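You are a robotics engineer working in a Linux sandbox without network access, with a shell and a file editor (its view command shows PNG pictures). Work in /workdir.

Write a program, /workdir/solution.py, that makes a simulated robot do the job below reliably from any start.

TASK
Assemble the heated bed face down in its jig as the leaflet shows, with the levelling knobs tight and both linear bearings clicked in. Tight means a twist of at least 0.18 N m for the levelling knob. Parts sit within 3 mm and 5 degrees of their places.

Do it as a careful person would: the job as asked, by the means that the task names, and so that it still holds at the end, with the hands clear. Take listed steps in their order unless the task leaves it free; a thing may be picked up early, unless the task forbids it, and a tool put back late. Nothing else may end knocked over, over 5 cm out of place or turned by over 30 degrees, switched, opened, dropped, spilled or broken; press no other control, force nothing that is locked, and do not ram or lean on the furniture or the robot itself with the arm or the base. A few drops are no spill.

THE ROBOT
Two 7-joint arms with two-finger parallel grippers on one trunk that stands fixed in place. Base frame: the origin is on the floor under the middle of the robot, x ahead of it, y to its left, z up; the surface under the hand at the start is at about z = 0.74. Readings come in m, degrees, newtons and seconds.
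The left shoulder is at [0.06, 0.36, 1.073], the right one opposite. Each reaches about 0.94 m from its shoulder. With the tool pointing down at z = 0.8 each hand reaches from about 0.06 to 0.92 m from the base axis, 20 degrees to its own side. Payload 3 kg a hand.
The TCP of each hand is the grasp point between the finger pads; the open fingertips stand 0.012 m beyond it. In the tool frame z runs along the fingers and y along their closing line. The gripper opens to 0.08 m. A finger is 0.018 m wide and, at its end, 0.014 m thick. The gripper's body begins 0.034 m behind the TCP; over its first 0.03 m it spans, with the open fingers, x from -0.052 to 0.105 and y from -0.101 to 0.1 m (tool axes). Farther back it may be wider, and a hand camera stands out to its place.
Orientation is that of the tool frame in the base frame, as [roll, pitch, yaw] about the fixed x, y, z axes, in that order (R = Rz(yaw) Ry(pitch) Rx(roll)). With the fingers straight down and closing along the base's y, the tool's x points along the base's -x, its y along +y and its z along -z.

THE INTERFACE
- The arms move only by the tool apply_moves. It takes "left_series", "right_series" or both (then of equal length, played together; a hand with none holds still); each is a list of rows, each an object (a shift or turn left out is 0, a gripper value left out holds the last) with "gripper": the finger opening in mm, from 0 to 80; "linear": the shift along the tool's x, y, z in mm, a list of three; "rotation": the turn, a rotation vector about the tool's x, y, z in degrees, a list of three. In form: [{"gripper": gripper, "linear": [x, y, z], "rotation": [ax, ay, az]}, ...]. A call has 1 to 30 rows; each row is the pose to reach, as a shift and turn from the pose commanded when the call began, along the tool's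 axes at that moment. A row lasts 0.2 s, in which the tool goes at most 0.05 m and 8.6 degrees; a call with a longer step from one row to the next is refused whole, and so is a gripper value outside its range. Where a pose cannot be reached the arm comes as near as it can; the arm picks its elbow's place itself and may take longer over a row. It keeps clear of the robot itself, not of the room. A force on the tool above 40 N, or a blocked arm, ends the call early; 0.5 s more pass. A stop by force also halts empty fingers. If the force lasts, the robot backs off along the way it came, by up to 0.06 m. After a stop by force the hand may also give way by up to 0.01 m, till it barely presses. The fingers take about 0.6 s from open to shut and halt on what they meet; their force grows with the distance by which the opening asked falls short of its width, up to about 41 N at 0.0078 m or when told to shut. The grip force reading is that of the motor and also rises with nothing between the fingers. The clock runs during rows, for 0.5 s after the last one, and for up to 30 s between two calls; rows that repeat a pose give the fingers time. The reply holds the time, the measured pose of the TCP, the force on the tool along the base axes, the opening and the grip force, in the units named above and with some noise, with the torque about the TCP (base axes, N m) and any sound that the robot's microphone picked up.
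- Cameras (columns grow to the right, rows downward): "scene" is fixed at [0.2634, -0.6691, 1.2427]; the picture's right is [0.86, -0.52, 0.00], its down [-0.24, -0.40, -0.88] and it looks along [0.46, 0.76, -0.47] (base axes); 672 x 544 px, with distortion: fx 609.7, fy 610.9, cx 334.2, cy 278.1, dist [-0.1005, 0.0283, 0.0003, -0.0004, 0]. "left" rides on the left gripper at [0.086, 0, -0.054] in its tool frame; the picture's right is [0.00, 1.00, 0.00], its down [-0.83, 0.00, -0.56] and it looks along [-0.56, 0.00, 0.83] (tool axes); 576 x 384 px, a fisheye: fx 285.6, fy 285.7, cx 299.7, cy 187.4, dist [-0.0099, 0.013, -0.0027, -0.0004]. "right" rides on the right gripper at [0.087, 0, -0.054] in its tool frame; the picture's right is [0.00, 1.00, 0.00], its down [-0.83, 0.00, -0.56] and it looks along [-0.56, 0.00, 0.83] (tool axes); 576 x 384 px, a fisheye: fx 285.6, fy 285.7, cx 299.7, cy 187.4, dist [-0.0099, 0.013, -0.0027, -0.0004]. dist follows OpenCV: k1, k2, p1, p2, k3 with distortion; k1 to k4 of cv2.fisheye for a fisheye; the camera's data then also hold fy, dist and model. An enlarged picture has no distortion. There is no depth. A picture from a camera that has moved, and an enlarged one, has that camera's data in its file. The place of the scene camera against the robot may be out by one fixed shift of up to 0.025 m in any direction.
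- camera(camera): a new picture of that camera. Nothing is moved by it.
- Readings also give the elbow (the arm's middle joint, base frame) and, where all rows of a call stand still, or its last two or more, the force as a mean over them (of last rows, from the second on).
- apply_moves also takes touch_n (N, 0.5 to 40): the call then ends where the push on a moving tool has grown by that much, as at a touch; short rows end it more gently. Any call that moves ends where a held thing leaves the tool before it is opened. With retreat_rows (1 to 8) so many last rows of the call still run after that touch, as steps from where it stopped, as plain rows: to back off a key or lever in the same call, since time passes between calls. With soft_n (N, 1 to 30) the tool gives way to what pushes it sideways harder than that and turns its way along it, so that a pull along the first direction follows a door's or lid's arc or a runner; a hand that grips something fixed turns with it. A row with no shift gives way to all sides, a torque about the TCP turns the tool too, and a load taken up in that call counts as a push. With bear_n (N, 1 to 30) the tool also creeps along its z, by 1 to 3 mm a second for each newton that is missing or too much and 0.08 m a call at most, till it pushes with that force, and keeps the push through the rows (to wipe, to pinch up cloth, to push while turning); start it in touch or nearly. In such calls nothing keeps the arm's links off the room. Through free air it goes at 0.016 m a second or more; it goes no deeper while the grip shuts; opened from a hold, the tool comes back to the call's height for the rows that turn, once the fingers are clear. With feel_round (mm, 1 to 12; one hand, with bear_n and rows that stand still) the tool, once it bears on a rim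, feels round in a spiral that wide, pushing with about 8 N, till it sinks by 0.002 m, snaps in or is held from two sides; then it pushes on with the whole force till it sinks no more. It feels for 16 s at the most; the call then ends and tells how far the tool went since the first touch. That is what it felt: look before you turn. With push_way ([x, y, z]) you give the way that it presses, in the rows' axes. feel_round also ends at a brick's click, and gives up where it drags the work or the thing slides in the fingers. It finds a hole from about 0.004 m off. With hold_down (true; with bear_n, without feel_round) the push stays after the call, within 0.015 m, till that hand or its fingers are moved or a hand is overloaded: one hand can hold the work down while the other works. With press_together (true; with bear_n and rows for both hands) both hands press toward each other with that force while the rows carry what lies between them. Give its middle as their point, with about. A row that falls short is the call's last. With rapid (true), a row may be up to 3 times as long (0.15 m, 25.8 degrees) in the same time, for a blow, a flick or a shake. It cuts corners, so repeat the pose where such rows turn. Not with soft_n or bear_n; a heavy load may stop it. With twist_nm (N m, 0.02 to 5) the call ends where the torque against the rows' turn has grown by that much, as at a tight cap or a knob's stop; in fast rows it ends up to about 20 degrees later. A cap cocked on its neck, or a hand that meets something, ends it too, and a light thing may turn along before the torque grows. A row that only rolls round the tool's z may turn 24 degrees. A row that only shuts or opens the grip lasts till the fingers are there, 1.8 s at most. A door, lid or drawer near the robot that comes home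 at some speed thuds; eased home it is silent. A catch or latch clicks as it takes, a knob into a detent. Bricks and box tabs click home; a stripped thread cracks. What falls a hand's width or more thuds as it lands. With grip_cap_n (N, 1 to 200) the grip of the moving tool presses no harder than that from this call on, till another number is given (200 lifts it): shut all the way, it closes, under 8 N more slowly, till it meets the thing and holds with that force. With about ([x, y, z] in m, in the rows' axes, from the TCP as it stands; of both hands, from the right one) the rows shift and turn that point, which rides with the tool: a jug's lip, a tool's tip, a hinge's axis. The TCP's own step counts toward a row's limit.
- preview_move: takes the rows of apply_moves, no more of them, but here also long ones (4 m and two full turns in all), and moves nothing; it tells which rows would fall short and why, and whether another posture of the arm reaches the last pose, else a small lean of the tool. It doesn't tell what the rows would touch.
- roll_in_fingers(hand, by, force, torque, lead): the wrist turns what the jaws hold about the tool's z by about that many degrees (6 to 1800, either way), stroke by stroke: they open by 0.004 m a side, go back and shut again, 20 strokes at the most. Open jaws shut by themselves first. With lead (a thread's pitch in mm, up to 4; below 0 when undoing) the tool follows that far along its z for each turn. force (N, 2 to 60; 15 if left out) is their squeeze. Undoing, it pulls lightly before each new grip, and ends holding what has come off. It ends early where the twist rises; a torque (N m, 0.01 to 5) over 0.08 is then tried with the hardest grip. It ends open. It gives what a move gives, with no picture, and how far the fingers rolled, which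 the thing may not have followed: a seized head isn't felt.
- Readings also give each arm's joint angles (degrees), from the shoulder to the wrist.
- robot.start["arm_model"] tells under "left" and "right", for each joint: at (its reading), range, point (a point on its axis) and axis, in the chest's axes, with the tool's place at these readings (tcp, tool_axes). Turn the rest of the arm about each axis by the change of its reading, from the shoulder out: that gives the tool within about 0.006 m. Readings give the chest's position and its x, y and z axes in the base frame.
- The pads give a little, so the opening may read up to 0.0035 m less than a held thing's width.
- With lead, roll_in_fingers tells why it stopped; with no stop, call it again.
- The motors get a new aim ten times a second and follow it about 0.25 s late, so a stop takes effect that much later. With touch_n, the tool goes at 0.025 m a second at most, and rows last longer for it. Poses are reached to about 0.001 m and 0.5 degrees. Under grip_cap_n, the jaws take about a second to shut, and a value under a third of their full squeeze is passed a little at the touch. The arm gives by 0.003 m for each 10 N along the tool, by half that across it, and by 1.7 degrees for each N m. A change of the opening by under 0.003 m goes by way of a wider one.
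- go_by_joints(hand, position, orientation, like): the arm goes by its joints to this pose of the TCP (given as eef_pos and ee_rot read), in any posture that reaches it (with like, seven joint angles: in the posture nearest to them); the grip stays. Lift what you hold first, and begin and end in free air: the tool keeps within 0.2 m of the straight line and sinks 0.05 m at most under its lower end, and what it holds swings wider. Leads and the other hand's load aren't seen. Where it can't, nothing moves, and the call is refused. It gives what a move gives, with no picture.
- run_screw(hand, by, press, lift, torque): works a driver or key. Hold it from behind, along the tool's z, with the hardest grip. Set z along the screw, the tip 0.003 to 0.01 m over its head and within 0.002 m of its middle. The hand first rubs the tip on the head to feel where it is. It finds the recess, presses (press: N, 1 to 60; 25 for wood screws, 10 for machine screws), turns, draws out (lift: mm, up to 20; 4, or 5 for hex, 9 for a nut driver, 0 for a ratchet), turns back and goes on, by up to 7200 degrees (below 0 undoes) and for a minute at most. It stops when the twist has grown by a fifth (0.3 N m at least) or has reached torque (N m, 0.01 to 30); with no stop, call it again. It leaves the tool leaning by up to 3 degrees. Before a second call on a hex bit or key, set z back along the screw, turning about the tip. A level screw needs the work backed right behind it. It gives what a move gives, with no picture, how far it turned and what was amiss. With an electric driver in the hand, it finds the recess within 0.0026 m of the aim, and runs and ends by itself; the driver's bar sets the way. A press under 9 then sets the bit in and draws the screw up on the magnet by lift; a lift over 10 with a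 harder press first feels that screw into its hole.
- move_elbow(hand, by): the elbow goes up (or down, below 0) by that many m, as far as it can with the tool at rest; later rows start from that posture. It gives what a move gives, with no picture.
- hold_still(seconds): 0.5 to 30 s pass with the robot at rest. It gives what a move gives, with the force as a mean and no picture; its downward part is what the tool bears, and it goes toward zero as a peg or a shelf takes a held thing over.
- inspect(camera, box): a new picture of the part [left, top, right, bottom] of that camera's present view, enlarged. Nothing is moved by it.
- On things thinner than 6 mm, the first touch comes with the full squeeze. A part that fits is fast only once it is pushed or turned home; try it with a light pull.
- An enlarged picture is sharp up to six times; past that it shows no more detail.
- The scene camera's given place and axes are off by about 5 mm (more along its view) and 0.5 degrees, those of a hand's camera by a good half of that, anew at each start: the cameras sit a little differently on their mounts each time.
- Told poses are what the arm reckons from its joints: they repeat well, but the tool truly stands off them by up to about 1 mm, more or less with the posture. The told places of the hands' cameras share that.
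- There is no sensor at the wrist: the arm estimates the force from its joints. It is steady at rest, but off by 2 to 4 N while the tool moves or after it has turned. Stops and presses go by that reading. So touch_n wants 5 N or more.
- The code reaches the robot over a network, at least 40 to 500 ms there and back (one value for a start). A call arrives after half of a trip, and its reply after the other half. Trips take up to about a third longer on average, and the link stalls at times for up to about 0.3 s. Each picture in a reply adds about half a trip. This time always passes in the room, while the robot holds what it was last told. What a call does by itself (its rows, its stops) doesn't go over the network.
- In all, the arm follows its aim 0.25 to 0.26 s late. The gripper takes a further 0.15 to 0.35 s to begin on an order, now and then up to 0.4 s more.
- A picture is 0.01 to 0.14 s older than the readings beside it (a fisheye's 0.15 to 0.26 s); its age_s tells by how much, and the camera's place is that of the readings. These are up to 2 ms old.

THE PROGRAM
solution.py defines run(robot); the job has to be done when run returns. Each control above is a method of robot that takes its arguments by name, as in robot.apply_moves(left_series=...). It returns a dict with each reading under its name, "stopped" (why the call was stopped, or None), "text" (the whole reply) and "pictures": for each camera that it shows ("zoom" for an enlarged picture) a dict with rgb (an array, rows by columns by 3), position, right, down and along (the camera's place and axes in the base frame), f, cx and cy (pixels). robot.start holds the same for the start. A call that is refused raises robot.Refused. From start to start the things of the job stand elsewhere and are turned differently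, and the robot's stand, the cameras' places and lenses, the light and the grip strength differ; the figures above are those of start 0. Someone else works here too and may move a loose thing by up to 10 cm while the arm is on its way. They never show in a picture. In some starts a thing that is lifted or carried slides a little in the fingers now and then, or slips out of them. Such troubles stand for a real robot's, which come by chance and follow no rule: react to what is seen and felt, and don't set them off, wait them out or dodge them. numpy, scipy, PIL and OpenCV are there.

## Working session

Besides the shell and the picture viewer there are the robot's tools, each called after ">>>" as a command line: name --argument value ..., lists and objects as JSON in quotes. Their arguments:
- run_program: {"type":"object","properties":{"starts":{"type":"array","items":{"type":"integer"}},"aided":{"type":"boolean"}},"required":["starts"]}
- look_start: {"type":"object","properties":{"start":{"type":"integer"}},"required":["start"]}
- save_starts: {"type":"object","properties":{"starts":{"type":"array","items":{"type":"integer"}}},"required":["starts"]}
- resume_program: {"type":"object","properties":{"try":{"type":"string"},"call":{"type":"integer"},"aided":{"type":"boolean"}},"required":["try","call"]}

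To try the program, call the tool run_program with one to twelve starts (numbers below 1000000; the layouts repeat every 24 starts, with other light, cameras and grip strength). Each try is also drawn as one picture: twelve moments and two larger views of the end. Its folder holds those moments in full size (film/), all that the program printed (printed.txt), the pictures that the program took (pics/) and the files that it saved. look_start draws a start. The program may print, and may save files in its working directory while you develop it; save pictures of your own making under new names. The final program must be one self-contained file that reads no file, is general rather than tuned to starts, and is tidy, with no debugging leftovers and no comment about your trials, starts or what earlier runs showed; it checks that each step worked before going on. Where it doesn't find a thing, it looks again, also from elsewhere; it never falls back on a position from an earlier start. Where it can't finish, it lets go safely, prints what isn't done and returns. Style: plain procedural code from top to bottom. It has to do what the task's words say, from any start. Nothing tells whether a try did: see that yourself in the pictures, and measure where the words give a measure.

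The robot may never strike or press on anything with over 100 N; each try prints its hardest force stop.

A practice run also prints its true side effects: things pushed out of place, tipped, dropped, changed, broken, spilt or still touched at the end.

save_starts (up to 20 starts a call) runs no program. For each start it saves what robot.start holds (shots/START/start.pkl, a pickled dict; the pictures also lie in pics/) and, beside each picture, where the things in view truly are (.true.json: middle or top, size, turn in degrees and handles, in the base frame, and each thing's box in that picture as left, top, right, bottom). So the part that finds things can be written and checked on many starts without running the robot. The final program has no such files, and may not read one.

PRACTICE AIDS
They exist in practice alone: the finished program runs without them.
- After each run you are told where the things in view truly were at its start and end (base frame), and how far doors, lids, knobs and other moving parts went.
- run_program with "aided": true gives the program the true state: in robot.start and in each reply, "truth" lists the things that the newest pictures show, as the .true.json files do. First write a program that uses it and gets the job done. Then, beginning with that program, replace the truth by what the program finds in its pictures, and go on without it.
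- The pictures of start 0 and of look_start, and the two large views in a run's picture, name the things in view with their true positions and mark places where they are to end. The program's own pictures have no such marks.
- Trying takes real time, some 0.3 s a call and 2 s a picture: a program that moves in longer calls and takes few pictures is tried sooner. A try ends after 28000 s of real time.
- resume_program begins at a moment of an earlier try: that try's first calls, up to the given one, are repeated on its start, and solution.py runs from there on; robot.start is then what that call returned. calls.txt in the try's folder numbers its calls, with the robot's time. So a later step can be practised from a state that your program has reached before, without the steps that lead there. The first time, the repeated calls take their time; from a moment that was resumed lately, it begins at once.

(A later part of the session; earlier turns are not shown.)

```bash
cd /workdir && cat src/e_locate.py; cat dev/hook.py dev/drop.py; cat tmp/a1.py tmp/c4.py
```

```text
# ---------------------------------------------------------------- locating things closely

def showing(view, part):
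    """About 1 where an enlarged view may show a part of some kind, and 0 elsewhere."""
    image = likeness(view, part.colour)
    return image * (1 - dimness(view) * silhouette(view, BED, job.bed)) if part is CARRIAGE else image


def shrunk(view, image):
    """An enlarged view at a quarter of its size, with what is not masked of an image as its light."""
    lens = dict(f=view.lens['f'] / 4, cx=(view.lens['cx'] - 1.5) / 4, cy=(view.lens['cy'] - 1.5) / 4)
    light = cv2.resize(image * (view.hidden == 0), None, fx=0.25, fy=0.25, interpolation=cv2.INTER_AREA)
    return SimpleNamespace(eye=view.eye, lens=lens, light=light)


def slide(small, solid, pose, limit):
    """Slide a solid on its level to where it best covers what is bright in a shrunk view: its score and pose."""
    scores = stand_out(small.light, silhouette(small, solid, pose), 6)
    middle = apply(pose, solid.edges[:, 0].mean(0))
    shifts = lattice(*[np.linspace(-limit, limit, 61)] * 2, [0])
    centre = np.array(scores.shape[::-1]) // 2
    scores = sample(scores, centre + project(small, middle + shifts) - project(small, middle))
    return scores.max(), frame(shifts[scores.argmax()]) @ pose


def match(view, part, spot):
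    """The best of the ways in which a part may lie near a spot: its score and rough pose."""
    small, rated = shrunk(view, showing(view, part)), []
    for rest, yaw in product(part.rests, range(0, 360, 10)):
        pose = frame(spot, yaw) @ frame(turn=rest) @ frame(-part.middle)
        rated.append(slide(small, part.solid, raised(pose, floor_at(spot) - lowest(part.solid, pose)), 24))
    return max(rated, key=itemgetter(0))


def refine(views, part, guess, axes, doubt, reach):
    """Fit a part to some views; a bearing, whose sides mirror what is round it, by its black end."""
    if part is BEARING:
        return fit([(view, darkness(view)) for view in views], SEAL, guess, axes, doubt, reach)
    sights = [(view, showing(view, part)) for view in views]
    guesses = [guess @ frame(yaw=yaw) for yaw in ((0, -10, 10) if part is KNOB else (0,))]
    return max((fit(sights, part.solid, guess, axes, doubt, reach) for guess in guesses), key=itemgetter(1))


def end_in_view(view, pose):
    """Whether a view faces the black end of a bearing."""
    sight = apply(inv(pose), view.eye[:3, 3]) - SEAL.edges[:, 0].mean(0)
    return sight[0] < -0.25 * norm(sight)


def measure_loose(view, part, guess):
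    """The pose of a loose part that lies about as guessed, and the share of its outline that fits."""
    if part is BEARING:
        if floor_at(guess[:3, 3]) > TABLE:      # neither its grey nor its black stands out there
            return guess, 1.0
        if not end_in_view(view, guess):        # only a rough pose is to be had
            score, pose = slide(shrunk(view, showing(view, part)), part.solid, guess, 6)
            return pose, float(score > 0.15)
        guess = slide(shrunk(view, darkness(view)), SEAL, guess, 9)[1]
    axes = frame(apply(guess, SEAL.edges[:, 0].mean(0) if part is BEARING else part.middle))
    pose, share = refine([view], part, guess, axes, (3, 3, 0.4, 0, 0, 8 * (not part.tube or tilt(guess) > 45)), 40)
    if share < 0.85:
        askew, better = refine([view], part, pose, axes, (4, 4, 5, 12, 12, 8), 40)
        pose, share = (askew, better) if better > share + 0.12 else (pose, share)
    return pose, share


def face_up(views, pose):
    """A knob's pose, turned over if the shading shows its hub on the other face; the outline hardly tells."""
    sights = [apply(inv(pose), view.eye[:3, 3]) - KNOB.middle for view in views]
    rise, view = max(zip([sight[2] / norm(sight) for sight in sights], views), key=lambda pair: abs(pair[0]))
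    rings = [np.c_[circle(radius), np.full(48, 13 if rise > 0 else 3.4)] for radius in np.arange(5, 11, 0.5)]
    hub = np.median(np.ptp(sample(np.log(view.light), project(view, apply(pose, rings))), axis=0)) > 0.24
    return pose @ frame((0, 0, 16.4), turn=(180, 0, 0)) if abs(rise) > 0.25 and hub == (rise > 0) else pose


def match_askew(views, part, spot):
    """The pose of a part that leans or hangs on something near a spot, and the share of its outline that fits."""
    smalls = [shrunk(view, showing(view, part)) for view in views]
    points, cover = (spot + lattice(range(-40, 41, 2), range(-40, 41, 2), range(0, 48, 2))).reshape(41, -1, 3), 0
    for small in smalls:
        blur = small.lens['f'] * part.radius / 2 / norm(spot - small.eye[:3, 3])
        blurred = cv2.GaussianBlur(small.light, (0, 0), blur, borderType=cv2.BORDER_CONSTANT)
        cover += np.log(sample(blurred, project(small, points), 0) + 0.01)
    middle, rated = frame(points.reshape(-1, 3)[cover.argmax()]), []
    for yaw, lean, spin in product(range(0, 360, 20), range(0, 181, 20), range(0, 360 // len(part.twins), 30)):
        pose = middle @ frame(yaw=yaw) @ frame(yaw=spin, turn=(lean, 0, 0)) @ frame(-part.middle)
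        if lowest(part.solid, pose) > TABLE - 8:
            score = sum(np.sum(silhouette(small, part.solid, pose) * (small.light - 0.4)) for small in smalls)
            rated.append((score, pose))
    fits = [refine(views, part, pose, middle, (5, 5, 5, 15, 15, 15), 60)
            for score, pose in sorted(rated, key=itemgetter(0))[-6:] if score > 0]
    return max(fits, key=itemgetter(1), default=(middle, 0))


def look_for(hand, part, spot, margin):
    """An enlarged view round a spot, with the fitted parts of a kind masked."""
    view = look_at(hand, spot, part.radius + margin)
    hide(view, [(other, pose) for other, pose in job.fitted if other is part])
    return view


def confirm_bearing(hand, guess):
    """The pose of a bearing that lies on the table about as guessed, or None if no black end shows there."""
    for lying in sorted((guess @ twin for twin in BEARING.twins), key=lambda pose: apply(inv(pose), SHOULDER[hand])[0]):
        hover(hand, apply(lying, (-100, 0, 0)), 110)
        view = look_at(hand, lying[:3, 3], 40)
        pose, share = measure_loose(view, BEARING, lying)
        if end_in_view(view, lying) and share > 0.8:
            return pose
    return None


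def locate(hand, part, spot):
    """The pose of a loose part near the spot that a hand hovers over, or None. In doubt it looks from two sides."""
    view = look_for(hand, part, spot, 28)
    score, pose = match(view, part, spot)
    if part is BEARING:
        return confirm_bearing(hand, pose) if score > 0.2 and floor_at(pose[:3, 3]) == TABLE else None
    if part is KNOB:
        pose = face_up([view], pose)
    pose, share = measure_loose(view, part, raised(pose, floor_at(spot) - lowest(part.solid, pose)))
    if share > 0.8 and score > 0.15:
        return pose
    views = [look_for(hand, part, spot + 20 * UP, 45)]
    hover(hand, spot, tool(hand)[2, 3] - TABLE, -90)
    views.append(look_for(hand, part, spot + 20 * UP, 45))
    pose, share = match_askew(views, part, spot)
    if share < 0.62:
        return None
    return face_up(views, pose) if part is KNOB else pose


def measure_held(hand, part, held):
    """The pose of a held part in the tool frame, from a guess of it, or None."""
    pose = tool(hand) @ held
    spots = [((x, y, 3), 28) for x, y in SCREWS] if part is CARRIAGE else [(part.middle, part.radius + 12)]
    views = [look_at(hand, apply(pose, point), radius) for point, radius in spots]
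    axes = tool(hand) @ frame((0, 0, 7))
    as_taken, slid = (0.4 if part.tube else 2, 1, 2, 1, 3, 3 if part is KNOB else 1), (5, 1.5, 5, 3, 15, 3)
    for doubt, reach in ((as_taken, 40), (slid, 90)):
        seen, share = refine(views, part, pose, axes, doubt, reach)
        if share > 0.75:
            return inv(tool(hand)) @ seen
    return None


def sight_bed(hand, yaw, height):
    """The bed's pose by its four edges, as seen from over its middle, or None."""
    travel(hand, job.bed @ frame((0, 0, height), yaw * SIDE[hand]) @ DOWN)
    views = [look_at(hand, apply(job.bed, (x, y, 3)), 45) for x, y in circle(88, count=4)]
    pose, share = fit([(view, -view.light) for view in views], BED, job.bed, job.bed, (5, 5, 2, 0, 0, 2), 40)
    return pose if share > 0.5 and abs(pose[2, 3] - TABLE) < 3 else None


def measure_bed(hand):
    """Locate the bed anew, since it has some play in its jig."""
    for yaw, height in ((-90, 150), (0, 170), (-45, 190)):
        pose = sight_bed(hand, yaw, height)
        if pose is not None:
            job.bed = pose
            return
    raise Unfinished('the bed is not seen lying in its jig')


def align_camera(hand):
    """Correct the tilt of a hand's camera by how far the bed seems to shift when the hand turns half round."""
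    sightings = [sight_bed(hand, yaw, 150) for yaw in (10, -170)]
    if all(pose is not None for pose in sightings):
        first, second = apply(inv(tool(hand)), [pose[:3, 3] for pose in sightings])
        job.mount[hand] = frame(turn=swing(second, first + second)) @ job.mount[hand]


def measure_fitted(hand, part, seat):
    """The pose of a part that lies in its seat or has caught above it, or None."""
    travel(hand, raised(seat @ part.hold, 55))
    view = look_at(hand, apply(seat, part.middle), min(part.radius + 20, 62))
    fits = []
    for height in np.arange(0, entry_height(part, seat) + 3, 5):
        guess = raised(seat, height)
        doubt = (2, 2, 4, 4, 4, 5) if height else (0.7, 0.7, 0.5, 1, 1, 4)
        if part is CARRIAGE:
            pose, share = fit([(view, darkness(view))], CLIPS, guess, guess, doubt, 16)
        else:
            pose, share = refine([view], part, guess, guess, doubt, 24)
        fits.append((share - 0.1 * (height > 0), pose))
    share, pose = max(fits, key=itemgetter(0))
    return pose if share > 0.5 else None


def within(part, off, shift, turn):
    """Whether a part's offset from a pose is small; a round part may be spun about its axis."""
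    return norm(off[:3, 3]) < shift and (tilt(off) if len(part.twins) > 2 else norm(turn_of(off))) < turn


def overlook(hand):
    """Two views of the whole bed, from places that are the same each time."""
    views = []
    for yaw in (0, -90):
        travel(hand, job.bed @ frame((0, 0, 170), yaw * SIDE[hand]) @ DOWN)
        views.append(look_at(hand, apply(job.bed, (0, 0, 24)), 125))
    return views


def spot_stray(before, after):
    """The pose of a bearing that has come to lie on the assembly between two sets of views, or None."""
    rated, floor = [], floor_at(GRID)
    for level in TABLE + np.array([10.5, 31.5, 36, 40, 44]):
        points, change = GRID * (1, 1, 0) + level * UP, 0
        for pair in zip(before, after):
            old, new = (sample(np.log(view.light), project(view, points)) for view in pair)
            change += np.clip(abs(new - old - np.median((new - old)[floor > TABLE])) / 0.25 - 0.2, 0, 1) / len(before)
        for yaw in range(0, 180, 10):
            score = stand_out(change, footprint(BEARING.solid, frame(yaw=yaw), 24), 4, 0.7)
            score *= (floor > TABLE) & (floor < level - 7)
            rated.append((score.max(), frame(points.reshape(-1, 3)[score.argmax()], yaw)))
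    score, pose = max(rated, key=itemgetter(0))
    return pose if score > 0.25 else None


# ======== development hook ========
import pickle as _pickle, traceback as _tb, os as _os, sys as _sys
np.set_printoptions(precision=1, suppress=True, linewidth=220)
_D = SimpleNamespace(n=0, k=0, pic=0, out=None, log=[], truth=None)
_MAXBAD = 6
def six(T): return np.r_[T[:3, 3], turn_of(T)].round(2)
def say(*a):
    print(*a, file=_D.out, flush=True)
def _who(n=3):
    return '<'.join([f.name for f in _tb.extract_stack()[::-1] if f.name[0] not in '<_' and f.name not in ('play', 'run', 'send', 'fit', 'run_path')][:n])
class _Proxy:
    def __init__(s, r): s.r = r; s.start = r.start; s.Refused = r.Refused
    def __getattr__(s, name):
        def _f(**kw):
            _D.n += 1
            r = getattr(s.r, name)(**kw)
            _D.pic += bool(r.get('pictures'))
            _D.log.append((name, kw, {k: v for k, v in r.items() if k not in ('pictures',)}, _D.pic, list(r.get('pictures', {}))))
            h = kw.get('hand') or ('left' if 'left_series' in kw else 'right' if 'right_series' in kw else None)
            if h and 'clock' in r:
                ex = ' | '.join(l.split('; the commanded')[0].replace('the force on the tool changed by as much as was asked', 'touch') for l in r['text'].split('\n') if not l.startswith(('stops so far', 'left_', 'right_', 'chest', 'clock', 'left joints', 'right joints')))
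                q = r[h+'_joint angles']
                say(f"#{_D.n} {r['clock']:.0f} {h[0]} {_who()} {np.array(r[h+'_eef_pos'])*1000} F={np.round(r[h+'_force']).astype(int)} Tz={r[h+'_ft_torque'][2]} g={r[h+'_finger_gap']*1000:.1f}/{r[h+'_finger_force']:.0f} q={q[2]:.0f},{q[6]:.0f} {'!! '+ex if ex else ''}")
            return r
        return _f
_fit = fit
def fit(sights, solid, guess, axes, doubt, reach):
    T, q = _fit(sights, solid, guess, axes, doubt, reach)
    _D.k += 1
    if not ('measure_fitted' in _who(3) and doubt[0] > 1.5 and q < .6): say(f"  fit{_D.k} pic{_D.pic} {_who(2)} at={T[:3,3]} d={six(inv(axes) @ T @ inv(guess) @ axes)} q={q:.2f}")
    ims = []
    if 'measure_fitted' in _who(3) and doubt[0] > 1.5 and q < .6: return T, q
    for v, _ in sights:
        im = (255 * (np.asarray(v.lens['rgb']) / 255) ** .75).astype(np.uint8)
        for p in outline(v, solid, T)[1]:
            cv2.circle(im, tuple(np.int32(p * 16).tolist()), 14, (0, 255, 0), -1, cv2.LINE_AA, 4)
        ims.append(cv2.resize(im, (576, 576)) if len(sights) > 1 else im)
    cv2.imwrite(f'fit{_D.k:03d}_{_who(1)}.jpg', (np.vstack([np.hstack(ims[:2]), np.hstack(ims[2:])]) if len(ims) == 4 else np.hstack(ims))[..., ::-1], [1, 80])
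    return T, q
def _short(a):
    if isinstance(a, np.ndarray): return f'{a[:3,3]}y{heading(a[:3,0]):.0f}t{tilt(a):.0f}' if a.shape == (4, 4) else str(a) if a.size < 7 else '..'
    if isinstance(a, SimpleNamespace): return getattr(a, 'name', None) or ('..' if hasattr(a, 'light') or hasattr(a, 'faces') else ' '.join(f'{k}={_short(v)}' for k, v in vars(a).items() if k not in ('hand', 'lying', 'width')))
    if isinstance(a, (tuple, list)): return '(' + ', '.join(_short(x) for x in a[:6]) + ')'
    return f'{a:.2f}' if isinstance(a, (float, np.floating)) else str(a)
def _wrap(name):
    g = globals()[name]
    def _f(*a, **k):
        if name == 'fit_part':
            say(f'== call {_D.n} {_short(a)}'); _D.bad = 0; _D.s0 = job.surveys
            _pickle.dump({k: v for k, v in vars(job).items() if k != 'robot'}, open(f'state{_D.n}.pkl', 'wb'))
        if name == 'best_spot' and job.surveys - _D.s0 > _MAXBAD: raise Unfinished('dev stop surveys')
        r = g(*a, **k)
        say(f'  > {name}{_short(a)} -> {_short(r)}')
        if name == 'measure_fitted' and (r is None or not within(a[1], inv(a[2]) @ r, 2.8, 4.5)):
            _D.bad = getattr(_D, 'bad', 0) + 1
            if _D.bad >= _MAXBAD: raise Unfinished('dev stop')
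        return r
    globals()[name] = _f
for _n in 'fit_part plan_seat best_spot click_in match match_askew face_up plan_grip plan_hook plan_pinch drag confirm_bearing plan_set_down pick set_down insert sink tighten spot_stray bring mend measure_fitted'.split():
    if _n in globals(): _wrap(_n)
_run = run
def run(robot):
    _D.out = open('trace.txt', 'w')
    proxy = _Proxy(robot)
    if robot.start.get('clock', 1) > 0:
        path = open('/workdir/tmp/resume.txt').read().strip()
        state = _pickle.load(open('/workdir/runs/' + path, 'rb'))
        proxy.start = {**state['readings'], 'pictures': state['lens']}
        done, inner = list(state['fitted']), globals()['fit_part']
        def _load():
            vars(job).update(state); job.fitted = []
            job.readings.update(robot.start)
        def _skip(part, place):
            if len(job.fitted) < len(done): job.fitted.append((part, done[len(job.fitted)][1]))
            else: inner(part, place)
        globals().update(find_bed=_load, fit_part=_skip, align_camera=lambda h: None)
        _D.n = int(path.split('state')[1].split('.')[0])
    try:
        _run(proxy)
    finally:
        _pickle.dump(dict(start={k: v for k, v in robot.start.items()}, log=_D.log, truth=_D.truth, **{k: getattr(job, k) for k in ('wood', 'mount') if hasattr(job, k)}), open('calls.pkl', 'wb'))

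# inject one drop per chosen part near its seat
_insert = insert
def insert(hand, part, held, seat):
    if not hasattr(_D, 'rng'):
        _D.rng = np.random.default_rng(int(job.wood['left'].sum() * 7 + job.bed[1, 3]) + _SEED); _D.dropped = set()
    k = len(job.fitted)
    if k == 5 and _D.rng.random() < .5: _D.dropped.add(k)
    if k not in _D.dropped and k in _DROPS:
        _D.dropped.add(k)
        rng = _D.rng
        goal = cruising(seat @ inv(held)); d = (tool(hand) - goal)[:3, 3] * (1, 1, 0)
        back = 0 if rng.random() < .3 else rng.uniform(15, 110)
        way = d / norm(d)
        if not travel(hand, frame(way * (back + 45 * (back > 0))) @ goal, apply(held, part.solid.edges[::20, 0])): return False
        step = inv(job.aim[hand])[:3, :3] @ (-way * 20 * (back > 0))
        send('apply_moves', **{hand + '_series': [dict(linear=(step * (i + 1)).tolist(), gripper=gap(hand) + 20) for i in range(4)]})
        job.aim[hand] = tool(hand); send('hold_still', seconds=1.0)
        nm = part.name.split()[-1]
        say('  DROP', part.name, round(back), [(t['centre'], t['yaw'], t['tilt']) for t in job.readings.get('truth', []) if nm in t['name']])
        return False
    return _insert(hand, part, held, seat)
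_fp = fit_part
def fit_part(part, place):
    try: _fp(part, place)
    except Unfinished as e:
        say('  FAIL', part.name, e); print('FAIL', len(job.fitted), part.name, e)
        if part is CARRIAGE: raise
        for hand in SIDE: put_down(hand)
        job.fitted.append((part, job.bed @ place))
_SEED = 1
_DROPS = range(12)
import sys,time; sys.path.insert(0,'/workdir')
from off import *
def load(run,call):
    r=Run(run); s=pickle.load(open(r.dir+f'/state{call}.pkl','rb')); vars(job).update(s)
    P={p.name:p for p in (GUIDE,SHORT_SPACER,SPACER,CARRIAGE,KNOB,BEARING)}
    job.fitted=[(p,T) for p,(_,T) in zip([GUIDE,SHORT_SPACER]+[SPACER]*3+[CARRIAGE]+[KNOB]*4+[BEARING]*2,job.fitted)] if '018' in run else []; return r
if __name__=='__main__':
  ims=[]
  for run,call,part,ks,spot in (('018_start29',951,KNOB,(298,299),(614,96,745)),('018_start35',853,KNOB,(268,269),(650,172,745)),('018_start3',310,SPACER,(136,122),(638,112,745)),('018_start29',116,SHORT_SPACER,(69,55),(748,120,745))):
    r=load(run,call); vs=[r.view(k) for k in ks]; t=time.time()
    pose,q=match_askew(vs,part,np.array(spot,float))
    if part is KNOB: pose=face_up(vs,pose)
    print(run,apply(pose,part.middle),tilt(pose),q,time.time()-t); ims+=[draw(v,[(part.solid,pose)]) for v in vs]
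  sheet(ims,4,330)
import sys; sys.path.insert(0,'/workdir/tmp')
from a1 import *
ORDER=[GUIDE,SHORT_SPACER]+[SPACER]*3+[CARRIAGE]+[KNOB]*4+[BEARING]*2
def load2(run,call):
    r=load(run,call); s=pickle.load(open(r.dir+f'/state{call}.pkl','rb')); job.fitted=[(p,T) for p,(_,T) in zip(ORDER,s['fitted'])]; return r
if __name__=='__main__':
 for call,k,at,yaw in ((110,74,(533.4,69.2,748),6),(110,78,(571.2,71,751.1),30)):
    r=load2('026_start86',call); v=r.view(k); paint_chart(v)
    pose=frame(at,yaw)@frame(turn=(90,0,0)); wipe_chart(v,SPACER,pose); failed=[]
    for i in range(5):
        t=time.time(); g=plan_grip('left','left',SPACER,pose,failed); failed.append(g.pose)
        print(g.pose[:3,3],round(heading(g.pose[:3,1])),round(tilt(g.pose)),g.width,g.opening,crowding(relief(),g.pose,g.opening).round(1),round(time.time()-t,1))
```

```bash
cd /workdir && ls runs | tail -15 && python3 an.py 027 2>&1 | cut -c1-400 | tail -30; grep -n "DROP carriage" -A70 runs/027_start110/trace.txt | cut -c1-230 | head -130
```

```text
026_start91
026_start92
026_start93
026_start94
026_start95
027_start101
027_start102
027_start103
027_start104
027_start105
027_start107
027_start110
027_start96
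027_start97
027_start98
96 | ca33:.pd.p_v_ sh78:.p_v_F.pi sp144:.p_v_F.pi sp210:.pd.p_v_F.pd.pi sp318:.p_v_F.pi ca385:.pi kn413:.p_v_F.pi17[1,34,45,46,33] kn532:.p_v_15[-1,5,48,36,43]M kn618:.p_v_F.pi16[3,28,57,20,29] kn735:.pd.p_v_F.pi17[20,55,14,20,57] be875:.pd.p_v_M be943:...p_v_FY!PYPYPYP.x6S.x6S.x12S...FAIL
97 | ca33:.pd.p_v_ sh78:.pd.p_v_F.pi sp166:.pd.p_v_F.pi sp254:.pd.p_v_F.pd.pi sp364:.pd.p_v_F.pi ca453:.pi kn481:.p_v_F.pd.p~i16[-7,18,37,41,28] kn621:.p_v_16[4,45,21,51,42]M kn707:.p_v_17[2,26,26,35,26]M kn796:.pd.p_v_F.pi22[10,-2,23,33,20] be951:.p_v_FYpdy.pi be1047:.pd.p_v_Fy.pi
98 | ca33:.P.p!d.pd.p_v_F.pd.pi sh165:.p_v_F.pd.pi sp253:.p_v_F.pd.pi sp342:.pd.p_v_ sp385:.pd.p!F.pd.pi ca491:.pi kn519:.p_v_F.pd.pi17[21,46,17,30,60] kn662:.p!F.pd.pd.pi17[32,18,31,12,53] kn818:.p_v_F.P.pd.pi18[30,12,33,59,39] kn971:.S.P.S.P.S.P.S.P.S.P.S.!P.PSFAIL be1258:.p_v_FYPYPYPYP.pd.pi be1405:.p_v_FYPYPYPYP....S.x25FAIL
101 | ca33:.pd.p_v_F.pi sh120:.p_v_ sp143:.p_v_ sp166:.p_v_F.pd.pi sp255:.pd.p_v_F.pi ca344:.p_v_F...P..S....S...P.S...P..S...S...P.FAIL
102 | ca33:.pd.p_v_F.pd.pi sh144:.p_v_F.pi sp210:.p_v_F.pi sp276:.p_v_F.pi sp344:.pd.p_v_F.pd.pi ca456:.pi kn484:.p_v_F.pd.pi19[65,44,16,23,49] kn631:.p_v_F.pd.P.pi16[14,34,38,36,42] kn773:.pd.p_v_F.pi18[46,46,32,16,53] kn916:.pd.p_v_F.pd.pi17[42,43,40,17,21] be1074:.p_v_FYPYPYPYP.pi be1197:.pd.p_v_M
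103 | ca33:.pd.P.p_v_F.pi sh129:.p_v_F.pi sp195:.p_v_F.pi sp266:.pd.p_v_F.pi sp352:.pd.!P.p_v_ ca412:.p_v_F.pi kn481:.p_v_F.pi18[43,28,38,3,37] kn602:.p_v_16[1,38,41,33,39]M kn688:.p_v_F.pIdFFAIL kn796:FAIL be818:FAIL be844:FAIL
104 | ca33:.p_v_F.pi sh101:.pd.p_v_ sp146:.p_v_F.pi sp212:.p_v_F.pi sp278:.pd.p_v_F.pi ca366:.pi kn394:.p_v_19[3,22,33,36,42]M kn489:.p_v_F.P.pi16[8,32,62,46,25] kn622:.P.p_v_17[19,38,10,33,32]M kn727:.P.PS.P.PS.pd.p_v_F.SSS.SFAIL be989:.p_v_FYpdy.pi be1088:.pd.p_v_M
105 | ca33:.p_v_ sh56:.p_v_F.p~i sp124:.p_v_F.pi sp190:.pd.p_v_F.pd.pi sp301:.pd.p_v_F.P.pd.pi ca416:.pi kn444:.p_v_19[3,43,30,26,22]M kn539:.p_v_17[-20,31,3,55,43]M kn631:.p_v_F.P.P.pd.pi17[24,19,21,17,27] kn796:.P.PS.P.!PS.P.!PS.!P.!PS.P.PS.P.PS.!P.!PSFAIL be1116:.p_v_FYPYPYPYP.pi be1243:.p_v_FYpdYPYPYP..pi
107 | ca33:.pd.p_v_F.P.PS.P.PS.pd.!P.pd.pd.pi sh285:.pd.p_v_F.p~i sp375:.p_v_F.pi sp441:.pd.p_v_F.pi sp530:.pd.p_v_F.pi ca618:.pi kn646:.p_v_F.pd.pd.pd.pi16[13,42,52,37,27] kn824:.p_v_F.pi17[21,42,8,35,30] kn942:.pd.pd.p_v_F.pd.pd.pi18[41,40,26,16,41] kn1143:.p_v_F.pi16[0,47,56,42,32] be1259:.p_v_FYPYPYPYP.pi be1387:.p_v_FYpdYPYPYP.pi
110 | ca33:.p_v_F.pd.pd.pi sh144:.p_v_F.pi sp210:.p_v_F.pi sp276:.pd.p_v_F.p~i sp367:.pd.p_v_ ca413:.p_v_F.P....S..S.x9S...S.SFAIL
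453:  DROP carriage 106 [([0.619, 0.262, 0.772], 91.0, 17)]
454-#432 641 l let_go<bring<fit_part [635.4 207.2 811.3] F=[-1  1  0] Tz=-0.02 g=38.9/0 q=4,-73 
455-#433 643 l fly<let_go<bring [635.  207.2 867. ] F=[0 0 1] Tz=-0.21 g=38.9/0 q=5,-73 
456-#434 645 l let_go<bring<fit_part [635.  207.2 866.9] F=[0 1 1] Tz=-0.21 g=80.1/0 q=5,-73 
457-  > bring(left, carriage, [654.4 138.8 761.8]y-90t0) -> False
458-#435 646 l fly<cross<travel [654.3 139.1 833.5] F=[ 1 -1  1] Tz=-0.07 g=80.1/0 q=5,-66 
459-  fit130 pic162 measure_fitted<fit_part at=[654.5 138.8 761.8] d=[ 0.   0.1 -0.   0.   0.   0.1] q=0.04
460-  > measure_fitted(left, carriage, [654.4 138.8 761.8]y-90t0) -> None
461-#437 650 l fly<cross<park [500.6 540.2 980.9] F=[-6  2  1] Tz=0.1 g=80.1/0 q=-18,-21 
462-#438 653 r fly<cross<travel [ 369.2 -190.2  960.3] F=[-1  2  3] Tz=0.03 g=80.1/0 q=12,23 
463-#440 656 r fly<cross<travel [ 659.8 -190.5  960.3] F=[0 4 1] Tz=0.01 g=80.1/0 q=7,17 
464-#442 659 r fly<cross<travel [ 659.3 -469.8  960.5] F=[-1  2  0] Tz=0.07 g=80.1/0 q=-2,-11 
465-#444 662 r fly<cross<travel [ 369.4 -489.   960.6] F=[0 2 1] Tz=0.16 g=80.1/0 q=-8,-19 
466-#446 664 r fly<cross<park [ 500.2 -539.7  980.6] F=[0 2 2] Tz=0.16 g=80.1/0 q=-9,-21 
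467-#447 666 l fly<cross<travel [370.6 410.1 960.5] F=[-5  1  0] Tz=0.12 g=80.1/0 q=-9,-4 
468-#449 668 l fly<cross<travel [660.5 389.4 959.7] F=[-4  2  4] Tz=0.11 g=80.1/0 q=-7,-5 
469-#451 671 l fly<cross<travel [659.9 110.2 960.7] F=[-6 -1  2] Tz=0.07 g=80.1/0 q=1,23 
470-#453 674 l fly<cross<travel [370.3 110.6 959.8] F=[-4  2  0] Tz=0.25 g=80.1/0 q=10,36 
471-#455 678 l fly<cross<travel [654.2 138.8 890.7] F=[ 1 -1  1] Tz=-0.1 g=80.1/0 q=3,-68 
472-  fit134 pic174 sight_bed<measure_bed at=[654.  138.6 740.3] d=[-0.4 -0.3 -0.5 -0.  -0.   0.1] q=0.74
473-  > best_spot(carriage, left, ()) -> [626. 264. 745.]
474-#460 682 l fly<cross<travel [626.2 263.9 923.5] F=[-6  1  2] Tz=0.23 g=80.1/0 q=-11,-4 
475-  > match(.., carriage, [626. 264. 745.]) -> (0.22, [626.  251.2 740. ]y90t0)
476-  fit135 pic176 refine<measure_loose at=[623.1 255.8 740. ] d=[-2.9  4.5  0.   0.   0.   0.7] q=0.38
477-  fit136 pic176 refine<measure_loose at=[623.  257.  740.4] d=[-0.2  1.4  0.7 -3.9 -0.9 -0.3] q=0.40
478-#464 687 l fly<cross<travel [626.1 264.7 923.6] F=[1 1 1] Tz=-0.13 g=80.1/0 q=1,-90 
479-  fit137 pic178 refine<match_askew at=[619.3 259.5 767.2] d=[ -2.7   0.6  19.3 -17.    0.1   0.8] q=0.98
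480-  fit138 pic178 refine<match_askew at=[619.3 259.5 767.2] d=[ -2.7   0.6  19.3 -17.    0.1   0.8] q=0.98
481-  fit139 pic178 refine<match_askew at=[619.3 259.5 767.2] d=[ -2.7   0.6  19.3 -17.    0.1   0.8] q=0.98
482-  fit140 pic178 refine<match_askew at=[619.3 259.5 767.2] d=[ -2.7   0.6  19.3 -17.    0.1   0.8] q=0.98
483-  fit141 pic178 refine<match_askew at=[619.3 259.5 767.2] d=[ -2.7   0.6  19.3 -17.    0.1   0.8] q=0.98
484-  fit142 pic178 refine<match_askew at=[619.3 259.5 767.2] d=[ -2.7   0.6  19.3 -17.    0.1   0.8] q=0.98
485-  > match_askew((.., ..), carriage, [626. 264. 745.]) -> ([619.3 259.5 767.2]y-89t163, 0.98)
486-  > plan_grip(left, left, carriage, [619.3 259.5 767.2]y-89t163, ()) -> pose=[619.4 252.5 766.1]y91t145 held=[6.3 0.  3.1]y-0t52 opening=24 ready=False
487-#466 690 l fly<cross<travel [619.8 252.2 915.3] F=[-3  1  2] Tz=-0.24 g=80.1/0 q=-10,-50 
488-  fit143 pic179 refine<measure_loose at=[619.  259.3 767.3] d=[-0.3 -0.2  0.1 -0.  -0.  -0.1] q=1.00
489-#468 692 l pick<take<bring [619.8 252.2 915.2] F=[-1  1  0] Tz=-0.11 g=24.1/0 q=-10,-50 
490-#469 694 l fly<pick<take [619.3 252.2 789.8] F=[-1  1  5] Tz=-0.05 g=23.5/0 q=-10,-42 
491-#470 695 l creep<pick<take [618.8 252.  785.2] F=[2 0 3] Tz=0.0 g=23.5/0 q=-9,-42 !! stopped in row 4 (left hand): touch
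492-#471 696 l let_go<pick<take [618.6 252.4 785.3] F=[1 0 1] Tz=-0.11 g=24.6/0 q=-9,-42 
493-#472 698 l fly<let_go<pick [618.5 252.1 840. ] F=[-1  0 -1] Tz=-0.25 g=24.9/0 q=-9,-45 
494-#473 704 l let_go<pick<take [618.2 252.7 839.4] F=[ 0 -1 -2] Tz=-0.14 g=28.0/0 q=-9,-45 
495-  > pick(left, carriage, pose=[619.4 252.5 766.1]y91t145 held=[6.3 0.  3.1]y-0t52 opening=24 ready=False) -> False
496-#474 710 l fly<cross<travel [618.5 253.8 923.7] F=[-2  0  0] Tz=0.01 g=28.3/0 q=-9,-2 
497-  > best_spot(carriage, left, ([626. 264. 745.])) -> [686. 306. 745.]
498-#476 715 l fly<cross<travel [686.  306.4 923.6] F=[-2  1  0] Tz=0.15 g=28.3/0 q=-10,-4 
499-  > match(.., carriage, [686. 306. 745.]) -> (-0.06, [710.  314.8 740. ]y100t0)
500-  fit144 pic182 refine<measure_loose at=[709.9 316.5 740. ] d=[-0.1  1.6  0.   0.  -0.   2.4] q=0.10
501-  fit145 pic182 refine<measure_loose at=[710.7 316.5 740.4] d=[ 0.7 -0.   0.4  1.4 -1.6 -0.7] q=0.11
502-#480 720 l fly<cross<travel [686.  306.4 923.1] F=[ 1 -2 -2] Tz=-0.05 g=28.3/0 q=2,-89 
503-  fit146 pic184 refine<match_askew at=[722.4 289.  794.1] d=[ 3.2  0.1  0.5  1.3 17.8  0.6] q=0.23
504-  fit147 pic184 refine<match_askew at=[716.1 283.  795.7] d=[-1.6 -5.7  1.8  4.3  2.9  5.5] q=0.19
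505-  fit148 pic184 refine<match_askew at=[718.8 282.5 794.7] d=[-0.4 -5.8  1.   8.2 11.6 -2.8] q=0.31
506-  fit149 pic184 refine<match_askew at=[717.8 285.3 790.4] d=[ 1.1 -2.6  2.1 -4.2  4.6  3.1] q=0.22
507-  fit150 pic184 refine<match_askew at=[718.1 282.8 795.2] d=[-1.2 -5.6  1.6  0.6  6.4  9.2] q=0.32
508-  fit151 pic184 refine<match_askew at=[718.6 285.5 794.2] d=[-0.7 -2.6  0.5 -4.4  4.9  3.5] q=0.28
509-  > match_askew((.., ..), carriage, [686. 306. 745.]) -> ([718.1 282.8 795.2]y167t154, 0.32)
510-  > best_spot(carriage, left, ([626. 264. 745.], [686. 306. 745.])) -> [ 710. -210.  745.]
511-#482 726 l fly<cross<park [500.2 539.8 979.8] F=[-3  0  1] Tz=0.11 g=28.3/0 q=-15,-21 
512-#483 732 r fly<cross<travel [ 710.  -210.5  923.5] F=[-1  3  1] Tz=0.13 g=80.1/0 q=6,3 
513-  > match(.., carriage, [ 710. -210.  745.]) -> (0.08, [ 686. -186.  740.]y20t0)
514-  fit152 pic186 refine<measure_loose at=[ 685.5 -186.3  740. ] d=[-0.5 -0.3 -0.  -0.   0.   1.5] q=0.03
515-  fit153 pic186 refine<measure_loose at=[ 685.  -187.6  739.4] d=[-0.4 -1.1 -0.6 -4.6  2.5 -1.4] q=0.05
516-#487 738 r fly<cross<travel [ 710.3 -210.4  923.3] F=[-1  0  0] Tz=0.2 g=80.1/0 q=21,-81 
517-  > match_askew((.., ..), carriage, [ 710. -210.  745.]) -> ([ 750. -170.  791.]y0t0, 0)
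518-  > best_spot(carriage, left, ([626. 264. 745.], [686. 306. 745.], [ 710. -210.  745.])) -> [ 680. -180.  745.]
519-#489 744 r fly<cross<travel [ 679.9 -180.2  924.2] F=[0 1 1] Tz=0.21 g=80.1/0 q=8,3 
520-  > match(.., carriage, [ 680. -180.  745.]) -> (0.08, [ 683.2 -181.6  740. ]y20t0)
521-  fit154 pic190 refine<measure_loose at=[ 683.1 -181.6  740. ] d=[-0.1 -0.1 -0.  -0.   0.   0.2] q=0.01
522-  fit155 pic190 refine<measure_loose at=[ 683.7 -183.2  739.2] d=[ 1.  -1.5 -0.8 -2.2  6.7 -9.6] q=0.08
523-#493 750 r fly<cross<travel [ 680.4 -180.   923.8] F=[-2  0  0] Tz=0.16 g=80.1/0 q=22,-81 
```

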